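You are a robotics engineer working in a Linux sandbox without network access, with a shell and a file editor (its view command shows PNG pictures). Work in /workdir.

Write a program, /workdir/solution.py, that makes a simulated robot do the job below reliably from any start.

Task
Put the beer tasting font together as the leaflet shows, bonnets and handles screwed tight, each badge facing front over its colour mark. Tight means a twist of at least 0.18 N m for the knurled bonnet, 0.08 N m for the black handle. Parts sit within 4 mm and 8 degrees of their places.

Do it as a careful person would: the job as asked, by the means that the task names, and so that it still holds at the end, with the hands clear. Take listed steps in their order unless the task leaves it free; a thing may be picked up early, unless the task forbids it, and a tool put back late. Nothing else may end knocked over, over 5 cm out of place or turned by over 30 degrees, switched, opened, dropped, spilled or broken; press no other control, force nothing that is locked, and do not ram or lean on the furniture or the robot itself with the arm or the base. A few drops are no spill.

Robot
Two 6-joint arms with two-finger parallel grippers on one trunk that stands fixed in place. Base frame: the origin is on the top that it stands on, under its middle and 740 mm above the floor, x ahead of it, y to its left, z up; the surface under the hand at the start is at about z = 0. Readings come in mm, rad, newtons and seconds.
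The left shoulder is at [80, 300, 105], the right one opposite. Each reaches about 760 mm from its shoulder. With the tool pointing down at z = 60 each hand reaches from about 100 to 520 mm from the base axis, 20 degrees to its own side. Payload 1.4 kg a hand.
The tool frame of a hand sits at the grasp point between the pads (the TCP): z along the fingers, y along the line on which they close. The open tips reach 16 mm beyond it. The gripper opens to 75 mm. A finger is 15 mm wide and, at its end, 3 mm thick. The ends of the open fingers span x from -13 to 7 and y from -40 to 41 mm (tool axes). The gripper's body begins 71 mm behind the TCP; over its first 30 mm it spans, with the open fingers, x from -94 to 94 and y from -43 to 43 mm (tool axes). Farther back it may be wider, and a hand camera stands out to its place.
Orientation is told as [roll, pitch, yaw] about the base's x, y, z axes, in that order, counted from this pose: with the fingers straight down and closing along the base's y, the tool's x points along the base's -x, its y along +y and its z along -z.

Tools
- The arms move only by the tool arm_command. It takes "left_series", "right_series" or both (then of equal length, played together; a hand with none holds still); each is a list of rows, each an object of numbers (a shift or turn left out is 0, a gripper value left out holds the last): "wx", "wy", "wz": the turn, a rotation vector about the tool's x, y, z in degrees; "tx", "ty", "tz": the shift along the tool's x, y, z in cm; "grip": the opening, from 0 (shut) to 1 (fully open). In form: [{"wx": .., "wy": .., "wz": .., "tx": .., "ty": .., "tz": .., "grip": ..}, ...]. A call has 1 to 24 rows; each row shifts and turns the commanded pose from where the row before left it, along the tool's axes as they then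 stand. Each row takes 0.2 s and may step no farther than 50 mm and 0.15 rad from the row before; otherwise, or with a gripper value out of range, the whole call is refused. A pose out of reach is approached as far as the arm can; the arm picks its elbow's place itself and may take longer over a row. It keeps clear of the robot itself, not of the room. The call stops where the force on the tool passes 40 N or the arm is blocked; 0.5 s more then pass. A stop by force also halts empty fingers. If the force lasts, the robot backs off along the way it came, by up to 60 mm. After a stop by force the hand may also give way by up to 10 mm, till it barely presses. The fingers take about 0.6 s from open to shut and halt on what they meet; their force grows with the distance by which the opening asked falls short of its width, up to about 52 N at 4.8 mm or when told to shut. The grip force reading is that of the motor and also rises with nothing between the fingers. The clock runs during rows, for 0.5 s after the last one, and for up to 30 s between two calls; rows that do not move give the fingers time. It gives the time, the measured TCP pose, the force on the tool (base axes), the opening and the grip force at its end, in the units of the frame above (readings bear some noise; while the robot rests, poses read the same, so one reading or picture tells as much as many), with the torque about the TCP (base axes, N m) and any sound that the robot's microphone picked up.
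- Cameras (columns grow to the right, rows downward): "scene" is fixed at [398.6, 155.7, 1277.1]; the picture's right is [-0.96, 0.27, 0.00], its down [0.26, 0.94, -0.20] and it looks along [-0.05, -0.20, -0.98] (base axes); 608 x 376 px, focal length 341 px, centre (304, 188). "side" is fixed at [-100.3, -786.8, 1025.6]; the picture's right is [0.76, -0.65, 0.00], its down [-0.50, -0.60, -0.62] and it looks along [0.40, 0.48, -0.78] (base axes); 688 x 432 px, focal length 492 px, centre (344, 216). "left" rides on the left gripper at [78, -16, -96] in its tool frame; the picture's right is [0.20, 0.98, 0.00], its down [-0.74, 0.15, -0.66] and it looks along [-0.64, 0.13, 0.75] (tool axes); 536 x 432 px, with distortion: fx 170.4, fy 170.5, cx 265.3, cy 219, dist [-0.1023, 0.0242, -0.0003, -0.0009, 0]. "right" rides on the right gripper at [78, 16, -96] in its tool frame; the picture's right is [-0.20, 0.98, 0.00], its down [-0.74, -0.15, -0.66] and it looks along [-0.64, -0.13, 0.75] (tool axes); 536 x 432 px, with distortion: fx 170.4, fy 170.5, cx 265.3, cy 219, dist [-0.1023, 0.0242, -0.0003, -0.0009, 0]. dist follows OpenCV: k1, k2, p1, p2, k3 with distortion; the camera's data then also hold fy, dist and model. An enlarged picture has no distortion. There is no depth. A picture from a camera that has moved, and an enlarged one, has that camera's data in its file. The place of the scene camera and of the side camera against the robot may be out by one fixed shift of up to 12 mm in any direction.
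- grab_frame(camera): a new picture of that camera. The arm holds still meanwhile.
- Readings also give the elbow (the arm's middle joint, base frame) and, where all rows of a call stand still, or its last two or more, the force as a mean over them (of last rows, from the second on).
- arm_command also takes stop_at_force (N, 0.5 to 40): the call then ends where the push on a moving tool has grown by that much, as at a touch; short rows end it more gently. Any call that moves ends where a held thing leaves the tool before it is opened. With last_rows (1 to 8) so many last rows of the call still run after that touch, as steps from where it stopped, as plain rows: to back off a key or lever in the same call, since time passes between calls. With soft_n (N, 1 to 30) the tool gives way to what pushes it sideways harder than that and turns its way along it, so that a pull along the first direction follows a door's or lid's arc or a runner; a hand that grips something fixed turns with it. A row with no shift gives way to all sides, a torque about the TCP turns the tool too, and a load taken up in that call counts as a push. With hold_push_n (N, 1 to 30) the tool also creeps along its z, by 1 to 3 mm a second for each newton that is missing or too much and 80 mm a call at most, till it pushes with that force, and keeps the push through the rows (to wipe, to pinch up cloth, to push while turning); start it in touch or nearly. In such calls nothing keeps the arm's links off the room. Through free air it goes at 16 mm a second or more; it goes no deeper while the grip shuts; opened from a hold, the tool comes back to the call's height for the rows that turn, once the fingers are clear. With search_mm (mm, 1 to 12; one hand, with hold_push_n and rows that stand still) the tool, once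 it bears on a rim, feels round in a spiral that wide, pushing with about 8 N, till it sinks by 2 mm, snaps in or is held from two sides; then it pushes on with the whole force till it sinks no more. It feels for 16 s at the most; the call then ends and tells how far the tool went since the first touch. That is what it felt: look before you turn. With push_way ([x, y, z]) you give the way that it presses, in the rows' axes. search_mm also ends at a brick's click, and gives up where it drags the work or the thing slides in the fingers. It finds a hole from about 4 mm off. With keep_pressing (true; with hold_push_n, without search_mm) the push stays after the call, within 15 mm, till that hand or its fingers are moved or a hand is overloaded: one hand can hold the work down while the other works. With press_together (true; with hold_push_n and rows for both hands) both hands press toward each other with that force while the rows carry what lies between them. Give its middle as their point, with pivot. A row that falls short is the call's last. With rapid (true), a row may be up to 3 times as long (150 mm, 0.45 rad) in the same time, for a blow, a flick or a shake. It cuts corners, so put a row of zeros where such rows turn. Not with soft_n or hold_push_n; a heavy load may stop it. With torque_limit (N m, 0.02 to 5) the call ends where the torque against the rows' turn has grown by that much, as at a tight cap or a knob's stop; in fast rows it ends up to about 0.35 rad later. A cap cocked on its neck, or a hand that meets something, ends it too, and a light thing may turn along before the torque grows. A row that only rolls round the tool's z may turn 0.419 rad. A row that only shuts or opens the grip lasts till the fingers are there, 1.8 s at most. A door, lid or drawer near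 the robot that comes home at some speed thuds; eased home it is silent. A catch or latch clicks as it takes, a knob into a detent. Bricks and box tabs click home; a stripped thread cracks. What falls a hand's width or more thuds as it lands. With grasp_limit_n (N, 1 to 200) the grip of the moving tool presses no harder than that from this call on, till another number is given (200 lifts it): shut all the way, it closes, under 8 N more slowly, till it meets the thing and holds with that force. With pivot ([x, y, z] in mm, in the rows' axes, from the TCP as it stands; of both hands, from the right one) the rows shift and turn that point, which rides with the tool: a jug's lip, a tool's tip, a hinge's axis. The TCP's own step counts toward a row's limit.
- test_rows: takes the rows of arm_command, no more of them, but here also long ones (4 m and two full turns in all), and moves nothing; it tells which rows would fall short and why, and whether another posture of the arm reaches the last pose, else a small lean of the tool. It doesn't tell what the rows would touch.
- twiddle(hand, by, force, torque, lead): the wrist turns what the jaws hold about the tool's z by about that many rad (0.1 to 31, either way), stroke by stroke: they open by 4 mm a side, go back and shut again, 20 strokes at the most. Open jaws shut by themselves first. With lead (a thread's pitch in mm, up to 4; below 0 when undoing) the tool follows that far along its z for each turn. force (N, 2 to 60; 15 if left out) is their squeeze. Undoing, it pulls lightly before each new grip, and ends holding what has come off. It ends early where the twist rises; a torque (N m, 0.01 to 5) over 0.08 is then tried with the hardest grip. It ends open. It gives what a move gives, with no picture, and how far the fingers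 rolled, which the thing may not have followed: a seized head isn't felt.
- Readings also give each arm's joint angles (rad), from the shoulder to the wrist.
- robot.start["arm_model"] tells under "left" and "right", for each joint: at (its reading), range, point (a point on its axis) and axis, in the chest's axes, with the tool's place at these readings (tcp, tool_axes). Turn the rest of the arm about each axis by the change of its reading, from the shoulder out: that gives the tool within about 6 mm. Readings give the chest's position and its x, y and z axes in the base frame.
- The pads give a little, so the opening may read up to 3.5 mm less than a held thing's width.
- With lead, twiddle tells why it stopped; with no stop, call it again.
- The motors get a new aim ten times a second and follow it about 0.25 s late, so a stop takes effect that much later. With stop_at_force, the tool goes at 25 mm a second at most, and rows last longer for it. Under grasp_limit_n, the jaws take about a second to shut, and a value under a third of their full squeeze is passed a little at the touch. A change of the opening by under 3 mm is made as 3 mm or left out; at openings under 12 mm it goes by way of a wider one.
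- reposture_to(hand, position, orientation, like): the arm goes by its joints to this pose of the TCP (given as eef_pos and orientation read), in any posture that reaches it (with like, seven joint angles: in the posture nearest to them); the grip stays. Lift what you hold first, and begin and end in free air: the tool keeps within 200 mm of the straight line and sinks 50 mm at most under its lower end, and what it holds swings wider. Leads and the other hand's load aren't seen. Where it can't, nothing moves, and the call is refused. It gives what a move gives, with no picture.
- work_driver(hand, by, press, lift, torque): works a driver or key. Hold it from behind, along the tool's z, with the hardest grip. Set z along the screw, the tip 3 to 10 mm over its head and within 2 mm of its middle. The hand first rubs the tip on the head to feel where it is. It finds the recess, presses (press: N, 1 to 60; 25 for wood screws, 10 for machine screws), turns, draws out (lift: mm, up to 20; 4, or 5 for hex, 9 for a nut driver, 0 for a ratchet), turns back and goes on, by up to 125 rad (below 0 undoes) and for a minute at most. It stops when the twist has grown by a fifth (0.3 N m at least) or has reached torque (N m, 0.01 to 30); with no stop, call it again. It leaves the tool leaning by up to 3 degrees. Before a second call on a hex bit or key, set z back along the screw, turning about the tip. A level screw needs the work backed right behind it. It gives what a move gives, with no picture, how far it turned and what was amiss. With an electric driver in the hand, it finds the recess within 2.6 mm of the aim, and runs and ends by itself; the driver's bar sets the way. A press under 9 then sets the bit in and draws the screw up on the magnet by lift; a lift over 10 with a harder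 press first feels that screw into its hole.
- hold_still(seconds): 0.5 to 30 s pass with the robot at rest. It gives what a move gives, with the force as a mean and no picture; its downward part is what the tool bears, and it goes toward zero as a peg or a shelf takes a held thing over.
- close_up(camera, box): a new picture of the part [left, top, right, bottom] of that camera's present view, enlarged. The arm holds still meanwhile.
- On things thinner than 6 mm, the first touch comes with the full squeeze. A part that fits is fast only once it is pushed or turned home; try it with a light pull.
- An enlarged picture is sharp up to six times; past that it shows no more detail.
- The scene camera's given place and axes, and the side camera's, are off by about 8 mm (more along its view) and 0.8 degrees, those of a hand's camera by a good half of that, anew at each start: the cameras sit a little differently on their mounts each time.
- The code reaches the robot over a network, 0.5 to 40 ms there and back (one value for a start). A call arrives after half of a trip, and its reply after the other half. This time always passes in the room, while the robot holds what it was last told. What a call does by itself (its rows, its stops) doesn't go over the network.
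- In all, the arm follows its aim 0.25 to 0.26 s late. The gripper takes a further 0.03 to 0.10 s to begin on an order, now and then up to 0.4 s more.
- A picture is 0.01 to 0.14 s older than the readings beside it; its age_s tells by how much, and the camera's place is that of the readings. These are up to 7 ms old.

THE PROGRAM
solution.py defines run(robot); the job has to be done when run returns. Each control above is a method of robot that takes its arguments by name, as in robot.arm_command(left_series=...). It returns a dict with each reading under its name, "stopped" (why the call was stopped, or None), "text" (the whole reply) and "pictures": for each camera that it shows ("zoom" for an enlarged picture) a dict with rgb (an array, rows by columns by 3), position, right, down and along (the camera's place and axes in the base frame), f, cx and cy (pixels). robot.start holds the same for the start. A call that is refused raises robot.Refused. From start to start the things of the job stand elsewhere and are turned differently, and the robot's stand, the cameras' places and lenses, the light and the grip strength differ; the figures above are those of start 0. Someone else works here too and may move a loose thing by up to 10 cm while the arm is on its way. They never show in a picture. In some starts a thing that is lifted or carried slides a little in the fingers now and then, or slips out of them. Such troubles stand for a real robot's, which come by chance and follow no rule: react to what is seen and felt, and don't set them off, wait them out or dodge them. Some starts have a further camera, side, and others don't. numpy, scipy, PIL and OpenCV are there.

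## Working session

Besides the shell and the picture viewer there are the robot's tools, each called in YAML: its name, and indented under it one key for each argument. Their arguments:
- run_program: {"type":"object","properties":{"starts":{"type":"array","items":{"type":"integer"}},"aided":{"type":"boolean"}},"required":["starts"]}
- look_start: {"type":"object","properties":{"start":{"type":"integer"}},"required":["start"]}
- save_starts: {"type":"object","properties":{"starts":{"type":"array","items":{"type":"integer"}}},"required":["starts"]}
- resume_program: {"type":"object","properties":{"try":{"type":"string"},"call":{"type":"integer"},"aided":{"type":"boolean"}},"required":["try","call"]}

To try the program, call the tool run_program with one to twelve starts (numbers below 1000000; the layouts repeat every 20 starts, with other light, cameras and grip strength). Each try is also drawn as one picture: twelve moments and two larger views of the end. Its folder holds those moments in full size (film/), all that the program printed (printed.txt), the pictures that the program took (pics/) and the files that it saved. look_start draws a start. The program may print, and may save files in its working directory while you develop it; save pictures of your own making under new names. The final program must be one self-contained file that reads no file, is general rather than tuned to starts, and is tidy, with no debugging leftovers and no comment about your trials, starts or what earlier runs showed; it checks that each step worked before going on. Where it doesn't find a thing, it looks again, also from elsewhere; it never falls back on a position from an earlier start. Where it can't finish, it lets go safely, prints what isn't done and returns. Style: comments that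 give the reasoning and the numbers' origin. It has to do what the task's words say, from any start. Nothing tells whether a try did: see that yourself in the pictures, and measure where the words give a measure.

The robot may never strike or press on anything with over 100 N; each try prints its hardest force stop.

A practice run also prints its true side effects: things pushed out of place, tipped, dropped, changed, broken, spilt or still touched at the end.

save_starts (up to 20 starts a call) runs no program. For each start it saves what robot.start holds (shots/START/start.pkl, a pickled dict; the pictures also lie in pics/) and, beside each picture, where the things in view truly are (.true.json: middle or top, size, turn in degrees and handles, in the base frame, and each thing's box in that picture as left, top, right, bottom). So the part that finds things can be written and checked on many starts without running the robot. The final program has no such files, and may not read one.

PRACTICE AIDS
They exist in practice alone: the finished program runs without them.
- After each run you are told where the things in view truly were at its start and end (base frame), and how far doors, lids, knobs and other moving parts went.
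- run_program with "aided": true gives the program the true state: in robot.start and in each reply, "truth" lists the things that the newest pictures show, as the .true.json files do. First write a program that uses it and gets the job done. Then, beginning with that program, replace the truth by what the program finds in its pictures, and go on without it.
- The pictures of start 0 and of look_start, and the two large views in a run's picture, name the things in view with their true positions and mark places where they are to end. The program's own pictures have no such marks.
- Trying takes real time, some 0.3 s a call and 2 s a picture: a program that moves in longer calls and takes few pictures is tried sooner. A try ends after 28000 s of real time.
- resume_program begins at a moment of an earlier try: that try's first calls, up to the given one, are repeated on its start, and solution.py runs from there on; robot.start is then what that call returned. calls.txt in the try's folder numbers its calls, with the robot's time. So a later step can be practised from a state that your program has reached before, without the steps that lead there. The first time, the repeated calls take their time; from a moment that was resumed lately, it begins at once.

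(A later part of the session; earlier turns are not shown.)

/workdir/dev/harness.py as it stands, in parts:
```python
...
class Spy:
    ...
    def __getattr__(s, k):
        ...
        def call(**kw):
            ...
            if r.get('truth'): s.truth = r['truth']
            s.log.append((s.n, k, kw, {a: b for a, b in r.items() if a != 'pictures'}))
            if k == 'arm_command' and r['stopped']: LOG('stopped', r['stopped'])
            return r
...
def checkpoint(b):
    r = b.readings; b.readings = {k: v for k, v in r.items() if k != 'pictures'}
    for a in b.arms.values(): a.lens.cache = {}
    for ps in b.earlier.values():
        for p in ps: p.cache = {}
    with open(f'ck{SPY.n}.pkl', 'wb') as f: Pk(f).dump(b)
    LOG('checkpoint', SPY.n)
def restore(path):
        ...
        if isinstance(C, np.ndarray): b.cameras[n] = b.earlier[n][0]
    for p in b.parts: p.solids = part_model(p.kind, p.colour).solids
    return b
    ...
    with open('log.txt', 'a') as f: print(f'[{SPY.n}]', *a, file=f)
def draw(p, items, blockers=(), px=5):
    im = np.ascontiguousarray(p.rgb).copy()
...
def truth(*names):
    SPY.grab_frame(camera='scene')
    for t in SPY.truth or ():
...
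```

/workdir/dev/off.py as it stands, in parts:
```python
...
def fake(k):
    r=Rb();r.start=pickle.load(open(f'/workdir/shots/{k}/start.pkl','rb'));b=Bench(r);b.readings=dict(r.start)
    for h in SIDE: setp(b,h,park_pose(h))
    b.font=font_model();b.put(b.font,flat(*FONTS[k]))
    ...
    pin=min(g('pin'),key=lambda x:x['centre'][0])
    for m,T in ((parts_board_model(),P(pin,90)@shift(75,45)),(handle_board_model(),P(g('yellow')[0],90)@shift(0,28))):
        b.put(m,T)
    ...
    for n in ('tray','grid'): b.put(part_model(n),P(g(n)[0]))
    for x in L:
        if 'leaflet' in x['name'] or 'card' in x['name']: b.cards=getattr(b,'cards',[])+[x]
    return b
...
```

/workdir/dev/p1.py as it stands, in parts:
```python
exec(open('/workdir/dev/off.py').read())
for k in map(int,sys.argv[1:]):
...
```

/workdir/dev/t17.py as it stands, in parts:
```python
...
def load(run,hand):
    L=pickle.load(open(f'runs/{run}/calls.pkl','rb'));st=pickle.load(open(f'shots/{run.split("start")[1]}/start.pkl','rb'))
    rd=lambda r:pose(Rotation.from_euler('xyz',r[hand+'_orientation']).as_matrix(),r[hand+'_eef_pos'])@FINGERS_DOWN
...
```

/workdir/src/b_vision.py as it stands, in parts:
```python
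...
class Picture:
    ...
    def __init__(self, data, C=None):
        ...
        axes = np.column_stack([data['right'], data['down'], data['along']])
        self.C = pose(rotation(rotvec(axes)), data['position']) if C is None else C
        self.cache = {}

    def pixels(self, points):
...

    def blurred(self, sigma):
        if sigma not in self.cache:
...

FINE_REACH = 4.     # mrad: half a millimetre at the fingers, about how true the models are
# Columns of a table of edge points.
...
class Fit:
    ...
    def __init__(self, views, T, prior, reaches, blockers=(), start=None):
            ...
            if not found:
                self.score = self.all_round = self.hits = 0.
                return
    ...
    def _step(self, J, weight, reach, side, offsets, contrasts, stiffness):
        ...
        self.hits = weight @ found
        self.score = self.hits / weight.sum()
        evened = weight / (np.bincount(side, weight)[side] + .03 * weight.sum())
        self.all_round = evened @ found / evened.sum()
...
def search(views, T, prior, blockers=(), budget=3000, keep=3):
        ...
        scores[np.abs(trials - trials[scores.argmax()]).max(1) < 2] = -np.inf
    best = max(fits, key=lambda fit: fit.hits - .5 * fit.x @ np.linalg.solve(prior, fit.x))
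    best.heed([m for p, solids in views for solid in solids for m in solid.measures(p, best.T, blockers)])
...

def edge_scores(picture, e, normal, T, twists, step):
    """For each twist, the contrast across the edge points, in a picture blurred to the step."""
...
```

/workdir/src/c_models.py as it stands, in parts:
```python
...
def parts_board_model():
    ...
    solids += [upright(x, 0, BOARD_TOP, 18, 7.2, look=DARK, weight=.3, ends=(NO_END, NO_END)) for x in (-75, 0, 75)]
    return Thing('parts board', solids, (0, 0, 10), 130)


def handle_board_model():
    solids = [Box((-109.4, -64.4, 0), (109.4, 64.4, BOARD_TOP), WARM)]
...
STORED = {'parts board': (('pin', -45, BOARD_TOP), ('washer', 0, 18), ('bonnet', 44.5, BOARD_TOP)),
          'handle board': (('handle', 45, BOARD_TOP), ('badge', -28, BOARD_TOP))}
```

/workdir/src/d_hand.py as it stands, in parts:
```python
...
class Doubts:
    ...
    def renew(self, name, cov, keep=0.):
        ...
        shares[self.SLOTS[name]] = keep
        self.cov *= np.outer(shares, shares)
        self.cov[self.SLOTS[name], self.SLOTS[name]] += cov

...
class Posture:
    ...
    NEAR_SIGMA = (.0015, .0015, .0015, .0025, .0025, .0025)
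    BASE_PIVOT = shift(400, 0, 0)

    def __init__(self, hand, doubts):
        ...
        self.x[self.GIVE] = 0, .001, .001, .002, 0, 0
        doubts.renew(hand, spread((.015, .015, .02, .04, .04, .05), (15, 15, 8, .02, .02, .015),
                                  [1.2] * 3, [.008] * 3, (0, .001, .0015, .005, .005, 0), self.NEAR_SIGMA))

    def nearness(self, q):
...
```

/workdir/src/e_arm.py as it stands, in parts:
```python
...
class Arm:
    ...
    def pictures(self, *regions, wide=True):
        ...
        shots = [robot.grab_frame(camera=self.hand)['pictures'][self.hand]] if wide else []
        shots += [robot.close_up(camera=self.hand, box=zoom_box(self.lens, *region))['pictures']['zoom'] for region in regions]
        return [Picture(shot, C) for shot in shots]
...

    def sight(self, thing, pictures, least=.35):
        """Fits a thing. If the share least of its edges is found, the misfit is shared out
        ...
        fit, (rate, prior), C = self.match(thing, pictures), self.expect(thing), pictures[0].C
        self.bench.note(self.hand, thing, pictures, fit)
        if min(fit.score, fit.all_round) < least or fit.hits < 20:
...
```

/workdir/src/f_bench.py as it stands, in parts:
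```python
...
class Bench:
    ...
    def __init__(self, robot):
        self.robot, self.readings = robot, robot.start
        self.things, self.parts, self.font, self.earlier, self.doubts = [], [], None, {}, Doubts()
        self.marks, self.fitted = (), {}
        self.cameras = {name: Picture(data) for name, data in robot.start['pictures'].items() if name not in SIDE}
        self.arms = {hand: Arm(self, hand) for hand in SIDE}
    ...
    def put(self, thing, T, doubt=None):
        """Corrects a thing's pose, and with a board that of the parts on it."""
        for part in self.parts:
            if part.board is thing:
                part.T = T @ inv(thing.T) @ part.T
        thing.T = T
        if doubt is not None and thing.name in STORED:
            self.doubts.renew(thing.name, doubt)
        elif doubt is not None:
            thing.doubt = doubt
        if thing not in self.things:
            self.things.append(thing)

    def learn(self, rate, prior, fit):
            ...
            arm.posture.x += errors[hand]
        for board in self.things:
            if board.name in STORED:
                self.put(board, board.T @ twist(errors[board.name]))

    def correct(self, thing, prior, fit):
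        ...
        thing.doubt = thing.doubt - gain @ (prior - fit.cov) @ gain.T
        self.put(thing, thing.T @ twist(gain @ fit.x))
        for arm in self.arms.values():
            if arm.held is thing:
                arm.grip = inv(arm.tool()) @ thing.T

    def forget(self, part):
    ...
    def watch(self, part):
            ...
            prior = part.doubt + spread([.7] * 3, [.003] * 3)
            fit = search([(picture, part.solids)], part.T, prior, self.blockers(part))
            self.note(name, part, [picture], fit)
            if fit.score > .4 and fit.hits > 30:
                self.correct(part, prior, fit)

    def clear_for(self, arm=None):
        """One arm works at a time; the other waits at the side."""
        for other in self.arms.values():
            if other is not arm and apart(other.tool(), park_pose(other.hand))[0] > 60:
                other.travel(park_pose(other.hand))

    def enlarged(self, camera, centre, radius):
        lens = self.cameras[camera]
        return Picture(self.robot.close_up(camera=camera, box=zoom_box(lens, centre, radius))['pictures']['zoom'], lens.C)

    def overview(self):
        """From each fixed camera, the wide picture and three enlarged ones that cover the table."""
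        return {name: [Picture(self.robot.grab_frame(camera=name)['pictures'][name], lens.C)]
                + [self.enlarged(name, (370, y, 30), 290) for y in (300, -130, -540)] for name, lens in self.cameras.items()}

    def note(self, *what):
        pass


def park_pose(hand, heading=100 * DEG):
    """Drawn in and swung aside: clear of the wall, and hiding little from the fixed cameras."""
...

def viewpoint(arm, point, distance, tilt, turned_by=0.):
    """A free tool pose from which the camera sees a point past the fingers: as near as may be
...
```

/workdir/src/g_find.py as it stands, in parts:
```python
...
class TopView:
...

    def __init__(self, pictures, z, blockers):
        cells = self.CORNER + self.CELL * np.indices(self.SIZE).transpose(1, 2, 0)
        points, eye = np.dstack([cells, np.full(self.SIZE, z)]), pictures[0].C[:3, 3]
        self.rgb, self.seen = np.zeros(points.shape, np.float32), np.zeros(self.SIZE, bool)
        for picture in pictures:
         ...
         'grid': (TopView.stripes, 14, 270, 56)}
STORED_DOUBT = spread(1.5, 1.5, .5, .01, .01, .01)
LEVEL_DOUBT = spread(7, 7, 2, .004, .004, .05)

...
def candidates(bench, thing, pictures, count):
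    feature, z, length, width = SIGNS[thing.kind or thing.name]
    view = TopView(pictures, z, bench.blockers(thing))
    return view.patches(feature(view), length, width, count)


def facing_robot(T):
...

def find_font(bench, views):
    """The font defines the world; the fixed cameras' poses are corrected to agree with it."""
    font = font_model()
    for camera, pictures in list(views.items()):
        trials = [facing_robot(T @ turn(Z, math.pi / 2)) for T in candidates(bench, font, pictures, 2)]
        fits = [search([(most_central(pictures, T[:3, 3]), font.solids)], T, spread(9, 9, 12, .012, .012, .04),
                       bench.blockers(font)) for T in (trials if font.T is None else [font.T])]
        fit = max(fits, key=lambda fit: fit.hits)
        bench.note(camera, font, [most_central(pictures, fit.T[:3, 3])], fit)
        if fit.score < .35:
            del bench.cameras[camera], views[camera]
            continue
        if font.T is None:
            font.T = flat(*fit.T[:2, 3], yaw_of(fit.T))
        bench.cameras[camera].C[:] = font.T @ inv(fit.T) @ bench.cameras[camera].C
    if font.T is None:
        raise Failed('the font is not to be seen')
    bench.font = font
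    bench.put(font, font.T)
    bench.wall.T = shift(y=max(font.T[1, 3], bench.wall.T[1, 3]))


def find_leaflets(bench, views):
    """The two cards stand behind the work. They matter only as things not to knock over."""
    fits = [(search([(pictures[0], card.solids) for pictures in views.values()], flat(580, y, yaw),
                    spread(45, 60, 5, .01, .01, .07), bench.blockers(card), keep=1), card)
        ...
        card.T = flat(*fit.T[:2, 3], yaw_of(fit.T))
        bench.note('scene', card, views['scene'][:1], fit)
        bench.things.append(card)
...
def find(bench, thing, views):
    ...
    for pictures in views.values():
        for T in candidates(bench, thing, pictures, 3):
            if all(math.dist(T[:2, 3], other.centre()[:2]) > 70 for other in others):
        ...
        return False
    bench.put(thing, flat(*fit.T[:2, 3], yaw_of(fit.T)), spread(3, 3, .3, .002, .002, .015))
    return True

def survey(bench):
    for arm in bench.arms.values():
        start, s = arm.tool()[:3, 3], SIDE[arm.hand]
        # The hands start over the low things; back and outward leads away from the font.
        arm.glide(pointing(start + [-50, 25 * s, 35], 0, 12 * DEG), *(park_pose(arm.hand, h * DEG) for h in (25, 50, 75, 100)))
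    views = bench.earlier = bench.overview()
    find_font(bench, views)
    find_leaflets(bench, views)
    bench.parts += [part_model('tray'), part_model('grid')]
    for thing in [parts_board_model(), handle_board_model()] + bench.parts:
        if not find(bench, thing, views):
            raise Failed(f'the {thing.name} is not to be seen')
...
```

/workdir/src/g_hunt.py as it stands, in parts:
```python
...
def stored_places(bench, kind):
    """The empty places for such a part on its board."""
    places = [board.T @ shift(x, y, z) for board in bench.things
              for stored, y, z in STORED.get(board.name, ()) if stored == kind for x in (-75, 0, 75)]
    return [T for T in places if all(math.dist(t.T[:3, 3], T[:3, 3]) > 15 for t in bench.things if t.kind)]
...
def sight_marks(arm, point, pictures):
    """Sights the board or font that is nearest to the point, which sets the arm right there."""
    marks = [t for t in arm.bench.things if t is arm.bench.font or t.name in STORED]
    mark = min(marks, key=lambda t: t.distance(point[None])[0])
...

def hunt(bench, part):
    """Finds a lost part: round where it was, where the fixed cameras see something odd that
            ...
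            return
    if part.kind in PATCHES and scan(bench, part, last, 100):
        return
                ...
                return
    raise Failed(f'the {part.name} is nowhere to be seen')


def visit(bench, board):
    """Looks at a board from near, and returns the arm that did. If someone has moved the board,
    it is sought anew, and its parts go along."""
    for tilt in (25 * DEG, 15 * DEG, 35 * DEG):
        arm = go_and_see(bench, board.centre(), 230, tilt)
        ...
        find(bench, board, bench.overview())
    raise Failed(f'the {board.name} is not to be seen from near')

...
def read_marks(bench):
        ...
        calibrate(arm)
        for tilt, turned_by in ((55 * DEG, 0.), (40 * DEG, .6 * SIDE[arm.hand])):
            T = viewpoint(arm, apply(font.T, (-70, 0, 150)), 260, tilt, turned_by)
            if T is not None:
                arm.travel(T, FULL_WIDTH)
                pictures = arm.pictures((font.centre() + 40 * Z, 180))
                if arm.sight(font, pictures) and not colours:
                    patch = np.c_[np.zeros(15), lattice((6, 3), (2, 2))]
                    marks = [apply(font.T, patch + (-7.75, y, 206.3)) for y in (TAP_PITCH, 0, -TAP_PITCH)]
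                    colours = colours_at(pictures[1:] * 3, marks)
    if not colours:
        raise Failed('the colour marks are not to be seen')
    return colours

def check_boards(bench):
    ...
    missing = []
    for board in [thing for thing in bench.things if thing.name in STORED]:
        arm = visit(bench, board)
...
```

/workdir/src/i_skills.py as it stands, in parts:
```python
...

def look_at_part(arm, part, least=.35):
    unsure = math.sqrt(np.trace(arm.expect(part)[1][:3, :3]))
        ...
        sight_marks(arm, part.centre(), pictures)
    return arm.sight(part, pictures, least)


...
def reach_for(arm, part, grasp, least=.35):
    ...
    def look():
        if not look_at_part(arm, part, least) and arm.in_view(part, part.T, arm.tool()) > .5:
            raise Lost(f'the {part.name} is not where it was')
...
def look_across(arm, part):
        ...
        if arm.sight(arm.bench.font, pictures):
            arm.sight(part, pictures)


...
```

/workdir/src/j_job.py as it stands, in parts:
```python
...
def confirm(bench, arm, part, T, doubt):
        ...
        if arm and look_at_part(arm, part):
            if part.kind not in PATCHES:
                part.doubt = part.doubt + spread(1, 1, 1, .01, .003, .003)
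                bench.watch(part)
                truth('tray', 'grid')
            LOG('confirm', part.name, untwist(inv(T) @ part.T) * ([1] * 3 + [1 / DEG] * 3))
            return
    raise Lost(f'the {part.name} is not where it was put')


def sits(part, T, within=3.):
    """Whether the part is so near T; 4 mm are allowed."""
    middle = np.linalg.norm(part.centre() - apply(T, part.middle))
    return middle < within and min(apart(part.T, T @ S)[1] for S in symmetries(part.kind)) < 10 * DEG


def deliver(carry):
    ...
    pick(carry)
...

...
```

```bash
cd /workdir; cat > dev/rep.py <<'E'
# offline replay of a run's replies, whatever the calls ask
exec(open('/workdir/dev/off.py').read())
import json,traceback
from PIL import Image
def pic(f):
    d=json.load(open(f[:-4]+'.json'));d['rgb']=np.array(Image.open(f).convert('RGB'));return d
class End(BaseException): pass
class Replay:
    class Refused(Exception): pass
    def __init__(s,run):
        s.d=glob.glob(f'/workdir/runs/{run}*')[0];k=int(s.d.split('start')[-1]);s.n=0
        s.start=dict(pickle.load(open(f'/workdir/shots/{k if os.path.exists(f"/workdir/shots/{k}") else k%20}/start.pkl','rb')))
        s.start['pictures']={f.split('_')[-1][:-4]:pic(f) for f in sorted(glob.glob(s.d+'/pics/000_*.png'),key=lambda f:'side' in f)}
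        s.calls=pickle.load(open(s.d+'/calls.pkl','rb')) if os.path.exists(s.d+'/calls.pkl') else None
        s.pics=sorted([f for f in glob.glob(s.d+'/pics/*.png') if '/000_' not in f],key=lambda f:int(f.split('/')[-1].split('_')[0]))
    def __getattr__(s,k):
        def call(**kw):
            if s.calls is None:
                if k=='arm_command':
                    r=dict(s.b.readings);s.b.readings=r
                    for h in SIDE: setp(s.b,h,s.b.arms[h].command)
                    r['stopped']=None;return r
                r={}
            else:
                if s.n>=len(s.calls): raise End
                _,kk,_,r=s.calls[s.n];s.n+=1
                if kk!=k: raise End(f'call {s.n}: {k} asked, {kk} recorded')
            if k in('grab_frame','close_up'):
                if not s.pics: raise End
                r=dict(r,pictures={'zoom' if k=='close_up' else kw['camera']:pic(s.pics.pop(0))})
            return r
        return call
src=open('/workdir/dev/harness.py').read()
exec(src[src.index('def draw'):src.index('NOTES')])
def LOG(*a): print(*a,flush=True)
def truth(*a): pass
def checkpoint(b): pass
SHOW=[];NN=[0]
def note(self,camera,thing,pictures,fit):
    NN[0]+=1;print(f' #{NN[0]}{thing.name[:3]}{min(fit.score,fit.all_round):.2f}/{fit.hits:.0f}^{np.abs(fit.x[:3]).max():.0f}'.replace('0.','.',1),end='',flush=True)
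    if NN[0] in SHOW: cv2.imwrite(f'/tmp/n{NN[0]}.jpg',np.hstack([draw(p,[(thing.solids,fit.T)],self.blockers(thing))[:376] for p in pictures])[...,::-1])
Bench.note=note
def replay(run):
    r=Replay(run);r.b=Bench(r);NN[0]=0;return r.b
E
cat > /tmp/t.py <<'E'
exec(open('/workdir/dev/rep.py').read())
import faulthandler;faulthandler.enable();faulthandler.dump_traceback_later(100,exit=True)
import resource;resource.setrlimit(resource.RLIMIT_AS,(6<<30,6<<30))
b=replay('036_start13');t=time.time()
try: survey(b)
except Exception: traceback.print_exc()
print(time.time()-t, resource.getrusage(0).ru_maxrss)
E
python /tmp/t.py 2>&1 | tail -20
```

```text
 #1fon.88/415^5 #2fon.73/250^13 #3lea.60/108^41 #4lea.64/72^71 #5par.82/266^2 #6han.80/278^5 #7tra.30/52^5Traceback (most recent call last):
  File "/tmp/t.py", line 5, in <module>
    try: survey(b)
         ~~~~~~^^^
  File "<string>", line 1438, in survey
Failed: the tray is not to be seen
22.496663331985474 497460
```

```bash
cd /workdir; ./lg 036_start17 95 140 | cut -c1-600; ls runs/036_start17/fits | grep jpg | sed -n 36,50p | tr '\n' ' '
```

```text
 #41han.61/61
[95] found handle [324.6 -319.31 20.92] [-0.61 0.79 -0.09]
[95] ('yellow', 'blue', 'red') font [426.87 -141.25] ck95
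[95] carry tray left final 0.27 [19.1 -26.7 25.4 0. 2.8 0. ] #42tra.73/138 #43tra.36/123 #44tra.48/153 #45tra.66/102 #46fon.72/163 #47tra.55/85 #48fon.61/81 #49tra.32/35 #50fon.72/376 #51tra.48/104 #52fon.65/161 #53tra.59/91 #54fon.68/106 #55tra.21/26 #56fon.78/327 #57tra.46/102 r19.2 r19.8 r16.3
036_87_right_handleboard.jpg 037_88_right_handle.jpg 038_91_right_handleboard.jpg 039_91_right_handle.jpg 040_94_right_handleboard.jpg 041_95_right_handle.jpg 042_100_left_tray.jpg 043_103_left_tray.jpg 044_106_left_tray.jpg 045_113_left_tray.jpg 046_117_left_font.jpg 047_117_left_tray.jpg 048_118_scene_font.jpg 049_118_scene_tray.jpg 050_119_side_font.jpg 
```

```bash
cd /workdir; ./vf 036_start17 0.75 42 43 44 45
```

```text
(no output)
```

View /tmp/a.png

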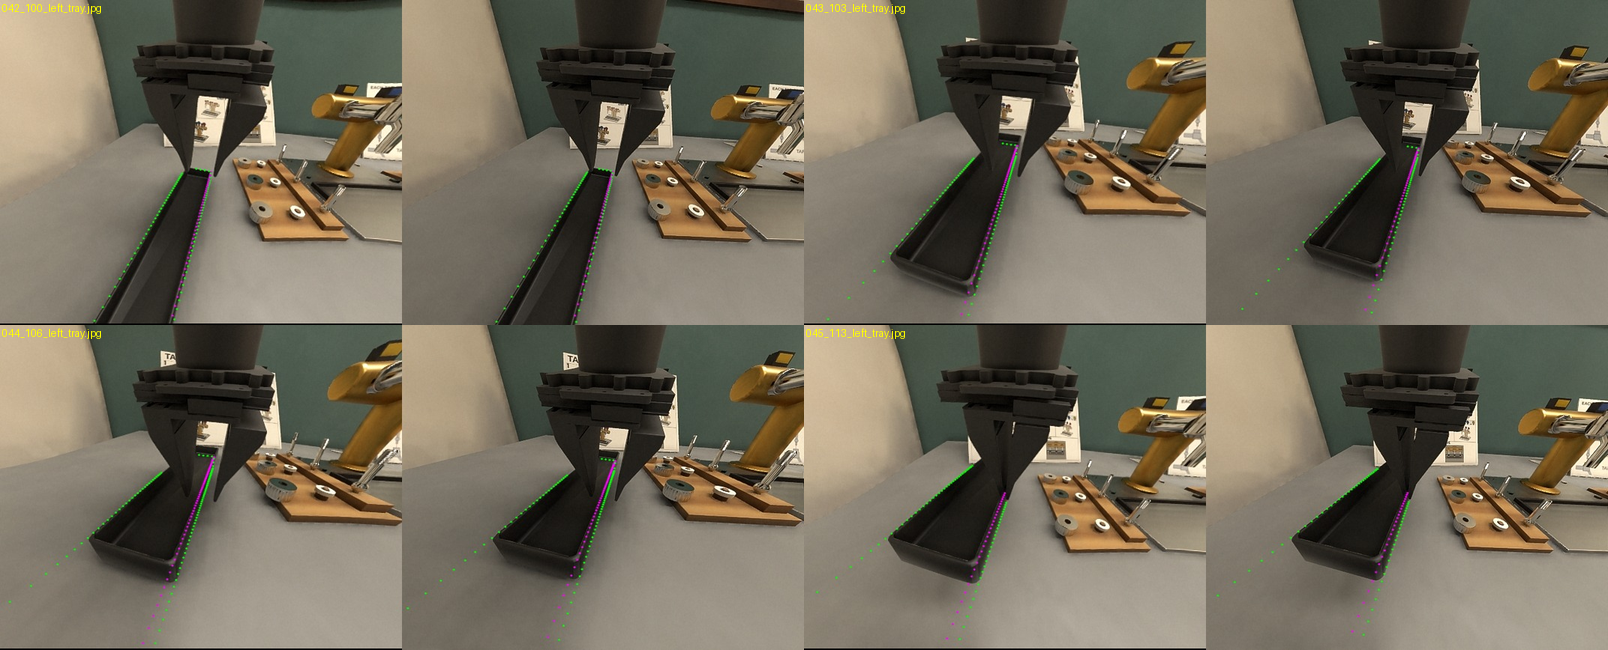

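```bash
cd /workdir; cat > /tmp/e.py <<'E'
exec(open('/workdir/dev/ed.py').read())
# ---- bounded caches
sub('b_vision.py',"""if C is None else C
        self.cache = {}
""","""if C is None else C
""")
cut('b_vision.py',"    def blurred(self, sigma):","FINE_REACH = 4.",'''    @functools.lru_cache(maxsize=24)
    def blurred(self, sigma):
        return cv2.GaussianBlur(self.rgb.astype(np.float32), (0, 0), sigma)

    def gradients(self, sigma):
        """Colour gradients relative to the brightness, so that the light does not matter."""
        image = self.blurred(sigma)
        gain = sigma / (image.mean(2, keepdims=True) + 30)
        return np.stack([np.gradient(image, axis=k) * gain for k in (1, 0)], 2)


''')
sub('b_vision.py',"""outline counting alike, so that two parallel lines do not pass for a pin.\"\"\"""","""outline counting alike, so that two parallel lines do not pass for a pin. merit ranks fits:
    an edge point that is missing counts half as much against one as a hit counts for it.\"\"\"""")
sub('b_vision.py',"self.score = self.all_round = self.hits = 0.","self.score = self.all_round = self.hits = self.merit = 0.")
sub('b_vision.py',"        self.score = self.hits / weight.sum()\n","        self.score, self.merit = self.hits / weight.sum(), self.hits - weight.sum() / 3\n")
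sub('b_vision.py',"key=lambda fit: fit.hits - .5 * fit.x","key=lambda fit: fit.merit - .5 * fit.x")
sub('b_vision.py',"def edge_scores(",'''def slid(views, fit, blockers):
    """Long edges fit nearly as well when they are shifted along x, so shifts of up to 10 cm are
    tried. Returns the one that is clearly better than the fit, or 0."""
    prior = spread(4, .7, .7, .003, .003, .003)
    fits = [Fit(views, fit.T @ shift(x), prior, (16, 8, FINE_REACH), blockers) for x in range(-100, 101, 8)]
    best = max(fits, key=lambda other: other.merit)
    return (inv(fit.T) @ best.T)[0, 3] if best.score > .5 and best.merit > 1.15 * fit.merit + 6 else 0.


def edge_scores(''')
# ---- sight
sub('d_hand.py',"""        doubts.renew(hand, spread((.015, .015, .02, .04, .04, .05), (15, 15, 8, .02, .02, .015),
                                  [1.2] * 3, [.008] * 3, (0, .001, .0015, .005, .005, 0), self.NEAR_SIGMA))
""","""        doubts.renew(hand, self.DOUBT)
""")
sub('d_hand.py',"""    BASE_PIVOT = shift(400, 0, 0)
""","""    DOUBT = spread((.015, .015, .02, .04, .04, .05), (15, 15, 8, .02, .02, .015),
                   [1.2] * 3, [.008] * 3, (0, .001, .0015, .005, .005, 0), NEAR_SIGMA)
    BASE_PIVOT = shift(400, 0, 0)
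""")
cut('e_arm.py','    def sight(self, thing','        self.bench.note(self.hand','''    def second_look(self, thing, pictures, fit):
        """Tries whether a big thing's fit is a false one. Returns the one to go by."""
        bench = self.bench
        if thing is bench.font:
            # Its true fits score 0.6 or more; after a false one, the arm's errors are in doubt.
            kept = bench.doubts.cov
            bench.doubts.renew(self.hand, Posture.DOUBT / 4, keep=1.)
            other = self.match(thing, pictures, budget=15000, keep=6) if fit.score < .6 else fit
            if other.score > .55 and other.merit > 1.2 * fit.merit + 10:
                LOG('second look', round(fit.score, 2))
                return other
            bench.doubts.cov = kept
        elif bench.slide(thing, pictures, fit):
            return self.match(thing, pictures)
        return fit

    def sight(self, thing, pictures, least=.35, wary=False):
        """Fits a thing. If the share least of its edges is found, the misfit is shared out
        between the thing's pose and the arm's errors. Returns whether it was."""
        fit = self.match(thing, pictures)
        if thing.radius > 100 and (wary or fit.score < .6 and fit.hits > 40 and not thing.kind):
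            fit = self.second_look(thing, pictures, fit)
        (rate, prior), C = self.expect(thing), pictures[0].C
''')
sub('d_hand.py',"        self.cov *= np.outer(shares, shares)\n","        self.cov = self.cov * np.outer(shares, shares)\n")
# ---- bench
sub('f_bench.py',"""        self.things, self.parts, self.font, self.earlier, self.doubts = [], [], None, {}, Doubts()
        self.marks, self.fitted = (), {}
""","""        self.things, self.font, self.earlier, self.doubts = [], None, {}, Doubts()
        self.marks, self.fitted = (), {}
        self.boards = [parts_board_model(), handle_board_model()]
        self.parts = [part_model('tray'), part_model('grid')]
        for board in self.boards:
            for (kind, y, z), x in itertools.product(STORED[board.name], (-75, 0, 75)):
                self.parts.append(part_model(kind))
                self.parts[-1].board, self.parts[-1].T, self.parts[-1].doubt = board, shift(x, y, z), STORED_DOUBT
""")
sub('f_bench.py',"""        for part in self.parts:
            if part.board is thing:
                part.T = T @ inv(thing.T) @ part.T
        thing.T = T
        if doubt is not None and thing.name in STORED:
            self.doubts.renew(thing.name, doubt)
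        elif doubt is not None:
            thing.doubt = doubt
        if thing not in self.things:
            self.things.append(thing)
""","""        riders = [part for part in self.parts if part.board is thing]
        for part in riders:
            part.T = T @ inv(thing.T) @ part.T
        thing.T = T
        if doubt is not None and thing in self.boards:
            self.doubts.renew(thing.name, doubt)
        elif doubt is not None:
            thing.doubt = doubt
        if thing not in self.things:
            self.things += [thing] + riders
        for arm in self.arms.values():
            if arm.held is thing:
                arm.grip = inv(arm.tool()) @ T

    def slide(self, thing, pictures, fit):
        \"\"\"Shifts a board, the tray or the grid lengthwise if that fits clearly better.\"\"\"
        by = slid([(picture, thing.solids) for picture in pictures], fit, self.blockers(thing))
        if by:
            LOG('slid', thing.name, round(by), round(fit.score, 2))
            self.put(thing, thing.T @ shift(by + fit.x[0]), FOUND_DOUBT if thing in self.boards else thing.doubt + spread(4, [0] * 5))
        return by
""")
sub('f_bench.py',"""        for board in self.things:
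            if board.name in STORED:
""","""        for board in self.boards:
            if board in self.things:
""")
sub('f_bench.py',"""        self.put(thing, thing.T @ twist(gain @ fit.x))
        for arm in self.arms.values():
            if arm.held is thing:
                arm.grip = inv(arm.tool()) @ thing.T
""","""        self.put(thing, thing.T @ twist(gain @ fit.x))
""")
sub('f_bench.py',"""            fit = search([(picture, part.solids)], part.T, prior, self.blockers(part))
            self.note""","""            fit = search([(picture, part.solids)], part.T, prior, self.blockers(part))
            if self.slide(part, [picture], fit):
                prior = part.doubt + spread([.7] * 3, [.003] * 3)
                fit = search([(picture, part.solids)], part.T, prior, self.blockers(part))
            self.note""")
cut('f_bench.py',"    def clear_for(self","    def enlarged",'''    def clear_for(self, arm=None):
        """One arm works at a time; the other waits at the side."""
        for other in self.arms.values():
            if other is not arm and all(apart(other.tool(), T)[0] > 60 for T in park_poses(other.hand)[-3:]):
                other.travel(park_poses(other.hand)[-3])
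            elif other is arm and apart(arm.tool(), park_poses(arm.hand)[-1])[0] < 60:
                arm.glide(*park_poses(arm.hand)[-2:-4:-1])

''')
sub('f_bench.py','''that cover the table."""
''','''that cover the table."""
        self.clear_for()
        for arm in self.arms.values():
            if apart(arm.tool(), park_poses(arm.hand)[-1])[0] > 60:
                arm.glide(*park_poses(arm.hand)[-2:])
''')
cut('f_bench.py',"def park_pose(hand","def viewpoint",'''def park_poses(hand):
    """The way aside, drawn in to pass the wall. An arm waits at the last but two; at the last,
    behind the robot, not even its elbow hides the table from the fixed cameras."""
    ways = [(heading, 190, 285, 35) for heading in (25, 50, 75, 100, 130)] + [(140, 240, 170, 0)]
    return [flat(*arm_base(hand)[:2], heading * DEG * SIDE[hand]) @ pointing((out, 0, z), 0, tilt * DEG)
            for heading, out, z, tilt in ways]


''')
sub('c_models.py',"""('badge', -28, BOARD_TOP))}
""","""('badge', -28, BOARD_TOP))}
STORED_DOUBT = spread(1.5, 1.5, .5, .01, .01, .01)
FOUND_DOUBT = spread(5, 4, .3, .002, .002, .015)       # of a thing that a fixed camera has found
""")
sub('c_models.py',"(0, 0, 10), 130)\n\n\ndef handle","(0, 0, 10), 130, np.eye(4))\n\n\ndef handle")
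sub('c_models.py',"(0, 0, 10), 130)\n\n\ndef leaf","(0, 0, 10), 130, np.eye(4))\n\n\ndef leaf")
# ---- finding
sub('g_find.py',"STORED_DOUBT = spread(1.5, 1.5, .5, .01, .01, .01)\n","")
sub('g_find.py',"""    def __init__(self, pictures, z, blockers):
        cells = self.CORNER + self.CELL * np.indices(self.SIZE).transpose(1, 2, 0)
        points, eye = np.dstack([cells, np.full(self.SIZE, z)]), pictures[0].C[:3, 3]
""","""    def __init__(self, pictures, z, blockers):
        self.cells = self.CORNER + self.CELL * np.indices(self.SIZE).transpose(1, 2, 0)
        points, eye = np.dstack([self.cells, np.full(self.SIZE, z)]), pictures[0].C[:3, 3]
""")
sub('g_find.py',"""        cells = self.CORNER + self.CELL * np.indices(self.SIZE).transpose(1, 2, 0)
        self.seen &= np.linalg.norm(cells - point[:2], axis=2) < reach
""","""        self.seen &= np.linalg.norm(self.cells - point[:2], axis=2) < reach

    def only_table(self, font):
        \"\"\"The table ends some 750 mm to each side of the font, and 210 mm behind it.\"\"\"
        off = self.cells - font.T[:2, 3]
        self.seen &= (off[..., 0] < 200) & (np.abs(off[..., 1]) < 740)
""")
sub('g_find.py',"""    view = TopView(pictures, z, bench.blockers(thing))
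    return""","""    view = TopView(pictures, z, bench.blockers(thing))
    if bench.font:
        view.only_table(bench.font)
    return""")
cut('g_find.py',"def find_font(","def find_leaflets",'''def find_font(bench, views):
    """The font defines the world; the fixed cameras' poses are corrected to agree with it.
    A camera that does not show the font well is not used."""
    font, fits = font_model(), {}
    for camera, pictures in views.items():
        trials = [facing_robot(T @ turn(Z, math.pi / 2)) for T in candidates(bench, font, pictures, 2)]
        for T in trials + [fit.T for fit in fits.values()]:
            for widened, effort in ((1, {}), (3, dict(budget=15000, keep=6))):
                if camera not in fits or fits[camera].score < .58:
                    fit = search([(most_central(pictures, T[:3, 3]), font.solids)], T,
                                 widened * spread(9, 9, 12, .012, .012, .04), bench.blockers(font), **effort)
                    fits[camera] = max(fit, fits.get(camera, fit), key=lambda fit: fit.merit)
        bench.note(camera, font, [most_central(pictures, fits[camera].T[:3, 3])], fits[camera])
    best = max(fits.values(), key=lambda fit: fit.merit)
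    if best.score < .45:
        raise Failed('the font is not to be seen')
    bench.font, bench.wall.T = font, shift(y=max(best.T[1, 3], bench.wall.T[1, 3]))
    bench.put(font, flat(*best.T[:2, 3], yaw_of(best.T)))
    for camera, fit in fits.items():
        bench.cameras[camera].C[:] = font.T @ inv(fit.T) @ bench.cameras[camera].C
        if fit.score < .45:
            del bench.cameras[camera], views[camera]


''')
sub('g_find.py',"bench.note('scene', card, views['scene'][:1], fit)","bench.note('scene', card, [*views.values()][0][:1], fit)")
sub('g_find.py',"candidates(bench, thing, pictures, 3):","candidates(bench, thing, pictures, 4):")
sub('g_find.py',"spread(3, 3, .3, .002, .002, .015))","FOUND_DOUBT)")
cut('g_find.py',"def survey(bench):",None,'''def survey(bench):
    for arm in bench.arms.values():
        start, s = arm.tool()[:3, 3], SIDE[arm.hand]
        # The hands start over the low things; back and outward leads away from the font.
        arm.glide(pointing(start + [-50, 25 * s, 35], 0, 12 * DEG), *park_poses(arm.hand))
    views = bench.earlier = bench.overview()
    find_font(bench, views)
    find_leaflets(bench, views)
    for thing in bench.boards + bench.all('tray') + bench.all('grid'):
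        find(bench, thing, views)
''') if 0 else None
s=open('/workdir/src/g_find.py').read();s=s[:s.index('def survey(bench):')]+'''def survey(bench):
    for arm in bench.arms.values():
        start, s = arm.tool()[:3, 3], SIDE[arm.hand]
        # The hands start over the low things; back and outward leads away from the font.
        arm.glide(pointing(start + [-50, 25 * s, 35], 0, 12 * DEG), *park_poses(arm.hand))
    views = bench.earlier = bench.overview()
    find_font(bench, views)
    find_leaflets(bench, views)
    for thing in bench.boards + bench.all('tray') + bench.all('grid'):
        find(bench, thing, views)
''';open('/workdir/src/g_find.py','w').write(s)
# ---- hunt
sub('g_hunt.py',"def hunt(bench, part):",'''def seek(bench, thing):
    """Finds a board, the tray or the grid: from the fixed cameras, or else from the hands."""
    if find(bench, thing, bench.overview()):
        return
    for y in (400, -450, 0):
        arm = go_and_see(bench, np.array([340., bench.font.T[1, 3] + y, 0.]), 380, 10 * DEG)
        if arm and find(bench, thing, {arm.hand: arm.pictures()}):
            return
    raise Failed(f'the {thing.name} is nowhere to be seen')


def hunt(bench, part):''')
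cut('g_hunt.py',"    if part.kind in PATCHES and scan(bench, part, last, 100):","    raise Failed(f'the {part.name} is nowhere to be seen')\n\n\ndef visit",'''    if part.kind not in PATCHES:
        return seek(bench, part)
    if scan(bench, part, last, 100):
        return
    for name, pictures in bench.overview().items():
        view = TopView(pictures, BOARD_TOP + 2, bench.blockers(part))
        feature = view.oddness(PATCHES[part.kind][1] + 25)
        view.only_table(bench.font)
        if name in bench.earlier:
            feature = np.minimum(feature, view.change(TopView(bench.earlier[name], BOARD_TOP + 2, [bench.pole])))
        for T in view.patches(feature, *PATCHES[part.kind], 3):
            if scan(bench, part, T[:3, 3] + BOARD_TOP * Z, 30):
                return
    spots = [np.array([x, y, BOARD_TOP]) for x in (200, 370, 540) for y in range(-680, 681, 170)]
    for spot in sorted(spots, key=lambda spot: math.dist(spot, last))[:12]:
        if scan(bench, part, spot, 110, 30 * DEG):
            return
''')
cut('g_hunt.py',"    for tilt in (25 * DEG, 15 * DEG, 35 * DEG):","    raise Failed(f'the {board.name} is not to be seen from near')",'''    for tilt in (15 * DEG, 25 * DEG, 5 * DEG):
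        arm = go_and_see(bench, board.centre() - 25 * X, 250, tilt)
        if arm and arm.sight(board, arm.pictures((board.centre(), 140)), .55, wary=True):
            return arm
        seek(bench, board)
''')
sub('g_hunt.py',"""        for tilt, turned_by in ((55 * DEG, 0.), (40 * DEG, .6 * SIDE[arm.hand])):
            T = viewpoint(arm, apply(font.T, (-70, 0, 150)), 260, tilt, turned_by)
            if T is not None:
                arm.travel(T, FULL_WIDTH)
                pictures = arm.pictures((font.centre() + 40 * Z, 180))
                if arm.sight(font, pictures) and not colours:
""","""        sightings = 0
        for tilt, turned_by in ((55, 0.), (40, .6), (30, 0.), (60, .4)):
            T = viewpoint(arm, apply(font.T, (-70, 0, 150)), 260, tilt * DEG, turned_by * SIDE[arm.hand])
            if T is not None and sightings < 2:
                arm.travel(T, FULL_WIDTH)
                pictures = arm.pictures((font.centre() + 40 * Z, 180))
                sightings += arm.sight(font, pictures, .55, wary=True)
                if sightings and not colours:
""")
sub('g_hunt.py',"""    if not colours:
        raise Failed('the colour marks are not to be seen')
""","""        if not sightings:
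            raise Failed(f'the {arm.hand} hand does not see the font')
""")
sub('g_hunt.py',"for board in [thing for thing in bench.things if thing.name in STORED]:","for board in bench.boards:")
sub('g_hunt.py',"for board in bench.things\n              for stored, y, z in STORED.get(board.name, ())","for board in bench.boards\n              for stored, y, z in STORED[board.name]")
sub('g_hunt.py',"t is arm.bench.font or t.name in STORED]","t is arm.bench.font or t in arm.bench.boards]")
sub('j_job.py',"""    check_boards(bench)
""","""    for thing in bench.boards + bench.all('tray') + bench.all('grid'):
        if thing not in bench.things:
            seek(bench, thing)
    check_boards(bench)
""")
sub('i_skills.py',"def look_at_part(arm, part, least=.35):","def look_at_part(arm, part, least=.35, wary=False):")
sub('i_skills.py',"    return arm.sight(part, pictures, least)\n","    return arm.sight(part, pictures, least, wary)\n")
sub('i_skills.py',"        if not look_at_part(arm, part, least) and arm.in_view","        if not look_at_part(arm, part, least, wary=True) and arm.in_view")
sub('i_skills.py',"            arm.sight(part, pictures)\n","            arm.sight(part, pictures, wary=True)\n")
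E
python /tmp/e.py; cat dev/ed.py | head -20; grep -n "park_pose(" src/*.py dev/off.py
sed -i 's/setp(b,h,park_pose(h))/setp(b,h,park_poses(h)[-3])/' dev/off.py
python - <<'E'
import re
s=open('/workdir/dev/harness.py').read()
s=s.replace("""    for a in b.arms.values(): a.lens.cache = {}
    for ps in b.earlier.values():
        for p in ps: p.cache = {}
""","").replace("    for p in b.parts: p.solids","    b.boards = [t for t in b.things if t.name in STORED]\n    for p in b.parts: p.solids")
open('/workdir/dev/harness.py','w').write(s)
s=open('/workdir/dev/off.py').read()
i=s.index("    for m,T in ((parts_board");j=s.index("    for x in L:\n        if 'leaflet'")
s=s[:i]+"""    for m,T in zip(b.boards,(P(pin,90)@shift(75,45),P(g('yellow')[0],90)@shift(0,28))): b.put(m,T)
    for n in ('tray','grid'): b.put(b.all(n)[0],P(g(n)[0]))
"""+s[j:]
open('/workdir/dev/off.py','w').write(s)
E
./mk; cat dev/p5.py
```

```text
def sub(f,a,b,n=1):
    p='/workdir/src/'+f;s=open(p).read()
    assert s.count(a)>=1,(f,a[:60]);assert n!=1 or s.count(a)==1,('many',f,a[:60])
    open(p,'w').write(s.replace(a,b))
def cut(f,a,b,new):
    p='/workdir/src/'+f;s=open(p).read();i=s.index(a);j=s.index(b,i+1) if b else len(s)
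    open(p,'w').write(s[:i]+new+s[j:])
dev/off.py:9:    for h in SIDE: setp(b,h,park_pose(h))
exec(open('dev/off.py').read())
for k in map(int,sys.argv[1:]):
    b=fake(k);b.wall.T=shift(y=max(FONTS[k][1],-190));print(k,end=' ')
    t,g=parts(b,'tray')[0],parts(b,'grid')[0]
    lean=b.font.T@shift(TRAY_X-31.3,0,30.4)@turn(Y,-45*DEG)@flat(27.8,0,math.pi/2,-6.2)
    for p,goal in ((t,Stop(t,b.font.T@flat(-141.5,0,math.pi/2,PLATE_TOP),10)),(g,Stop(g,lean,10,lean[:3,2]))):
        c=best_carry(b,list_grasps(p.kind),Stop(p,p.T,16),goal)
        if not c: print('NONE',end=' ');continue
        a=c.arm;a.held=p;a.grip=inv(c.grasp.G)
        setp(b,a.hand,a.command_for(raised(a,shift(z=26)@c.start_T@c.grasp.G,c.grasp.width,p,60)))
        t0=time.time()
        try: r=a.route(a.posture.joints(shift(*goal.way*56)@c.end_T@c.grasp.G),c.grasp.width);print(a.hand,round(c.ease,2),len(r),round(np.abs(np.diff([a.joints()]+r,axis=0)).max(1).sum(),1),f'{time.time()-t0:.1f}s',end=' | ')
        except Failed: print('FAIL',time.time()-t0,end=' | ')
        a.held=None;setp(b,a.hand,park_pose(a.hand));p.T=b.font.T@flat(TRAY_X,0,math.pi/2,PLATE_TOP)
    print()
```

```bash
cd /workdir; cat > dev/p5.py <<'E'
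exec(open('dev/off.py').read())
def show(a,r,t0):
    w=np.vstack([joint_steps(p,q,40) for p,q in zip([a.joints()]+r,r)]);z=max(chain(a.hand,q)[2][2,3] for q in w)
    print(f'{a.hand[0]}{len(r)} n{len(w)}/{len(joint_steps(a.joints(),r[-1],40))} z{z:.0f} {time.time()-t0:.1f}s',end=' | ')
for k in map(int,sys.argv[1:]):
    b=fake(k);b.wall.T=shift(y=max(FONTS[k][1],-190));print(k,end=' ')
    t,g=parts(b,'tray')[0],parts(b,'grid')[0]
    lean=b.font.T@shift(TRAY_X-31.3,0,30.4)@turn(Y,-45*DEG)@flat(27.8,0,math.pi/2,-6.2)
    pin,h=parts(b,'pin')[1],parts(b,'handle')[1]
    for p,goal in ((t,Stop(t,b.font.T@flat(-141.5,0,math.pi/2,PLATE_TOP),10)),(g,Stop(g,lean,10,lean[:3,2])),(pin,Stop(pin,b.font.T@shift(TAP_X,0,172),26)),(h,Stop(h,b.font.T@shift(TAP_X,95,227.5),10))):
        c=best_carry(b,list_grasps(p.kind),Stop(p,p.T,16),goal)
        if not c: print('NONE',end=' | ');continue
        a=c.arm;a.held=p;a.grip=inv(c.grasp.G)
        setp(b,a.hand,a.command_for(raised(a,shift(z=26)@c.start_T@c.grasp.G,c.grasp.width,p,60)))
        t0=time.time()
        try: show(a,a.route(a.posture.joints(shift(*goal.way*(56 if p.radius>100 else goal.entry+20))@c.end_T@c.grasp.G),c.grasp.width),t0)
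        except Failed: print('FAIL',round(time.time()-t0),end=' | ')
        a.held=None;setp(b,a.hand,park_poses(a.hand)[-3])
        if p.radius>100: p.T=b.font.T@flat(TRAY_X,0,math.pi/2,PLATE_TOP)
    print()
E
time ./par dev/p5.py
```

```text
0 l3 n27/21 z346 3.7s | r2 n46/27 z490 2.4s | l2 n14/11 z284 0.3s | r2 n20/19 z388 0.1s | 
1 l3 n29/23 z354 3.5s | r2 n46/28 z476 2.4s | r2 n10/8 z330 0.2s | r2 n18/17 z379 0.1s | 
2 r4 n51/24 z367 6.2s | r4 n40/36 z304 2.6s | r2 n13/11 z323 0.3s | r2 n18/17 z363 0.1s | 
3 l4 n34/23 z183 6.9s | r2 n48/29 z471 2.5s | r2 n11/9 z335 0.3s | r2 n18/16 z378 0.1s | 
4 l3 n32/26 z376 3.6s | r4 n37/28 z304 2.4s | r2 n13/12 z341 0.3s | r2 n18/17 z379 0.2s | 
5 l3 n30/21 z355 1.2s | r3 n34/25 z506 2.4s | l2 n16/15 z362 0.3s | r2 n18/17 z390 0.1s | 
6 l3 n30/23 z281 23.5s | r3 n42/29 z341 3.6s | l2 n16/14 z283 0.4s | r3 n21/17 z377 0.6s | 
7 l3 n33/18 z336 7.6s | r2 n52/33 z444 1.8s | l2 n15/13 z281 0.4s | r2 n18/17 z352 0.7s | 
8 l3 n28/20 z329 2.4s | r3 n33/26 z309 2.2s | r2 n14/9 z365 0.2s | r2 n18/18 z396 0.1s | 
9 l3 n29/21 z496 6.8s | r2 n46/28 z457 2.4s | r2 n10/9 z330 0.2s | r2 n17/14 z337 0.6s | 
10 l4 n42/19 z386 6.4s | r2 n48/29 z460 2.4s | l2 n15/13 z283 0.3s | r2 n20/19 z387 0.1s | 
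11 l3 n34/22 z192 2.8s | r3 n49/28 z518 2.3s | r2 n13/13 z278 0.1s | r2 n19/18 z379 0.1s | 
12 l3 n28/18 z358 1.2s | r2 n45/26 z482 2.5s | r2 n9/8 z329 0.3s | r3 n23/16 z384 0.5s | 
13 l3 n38/22 z570 2.5s | r3 n33/25 z309 2.3s | r2 n13/8 z358 0.1s | r2 n20/18 z396 0.2s | 
14 l3 n26/18 z359 3.4s | r4 n35/28 z323 2.0s | l2 n16/13 z292 0.4s | r2 n18/16 z388 0.1s | 
15 l3 n38/17 z609 2.5s | r3 n31/23 z319 2.2s | l2 n17/15 z357 0.2s | l2 n16/13 z425 0.1s | 
16 l3 n28/18 z343 2.8s | r4 n32/22 z284 2.0s | r2 n10/9 z339 0.2s | l2 n14/12 z412 0.1s | 
17 l3 n32/27 z364 3.5s | r2 n45/26 z476 2.4s | l2 n16/13 z285 0.4s | r2 n18/17 z381 0.1s | 
18 l2 n24/22 z145 0.3s | r2 n56/35 z426 3.9s | l2 n19/18 z346 0.3s | r2 n20/18 z375 0.1s | 
19 l3 n28/21 z347 3.5s | r4 n37/30 z320 1.9s | l2 n21/19 z383 0.2s | r2 n19/18 z386 0.1s | 
real	2m10.701s
user	3m41.964s
sys	0m0.437s
```

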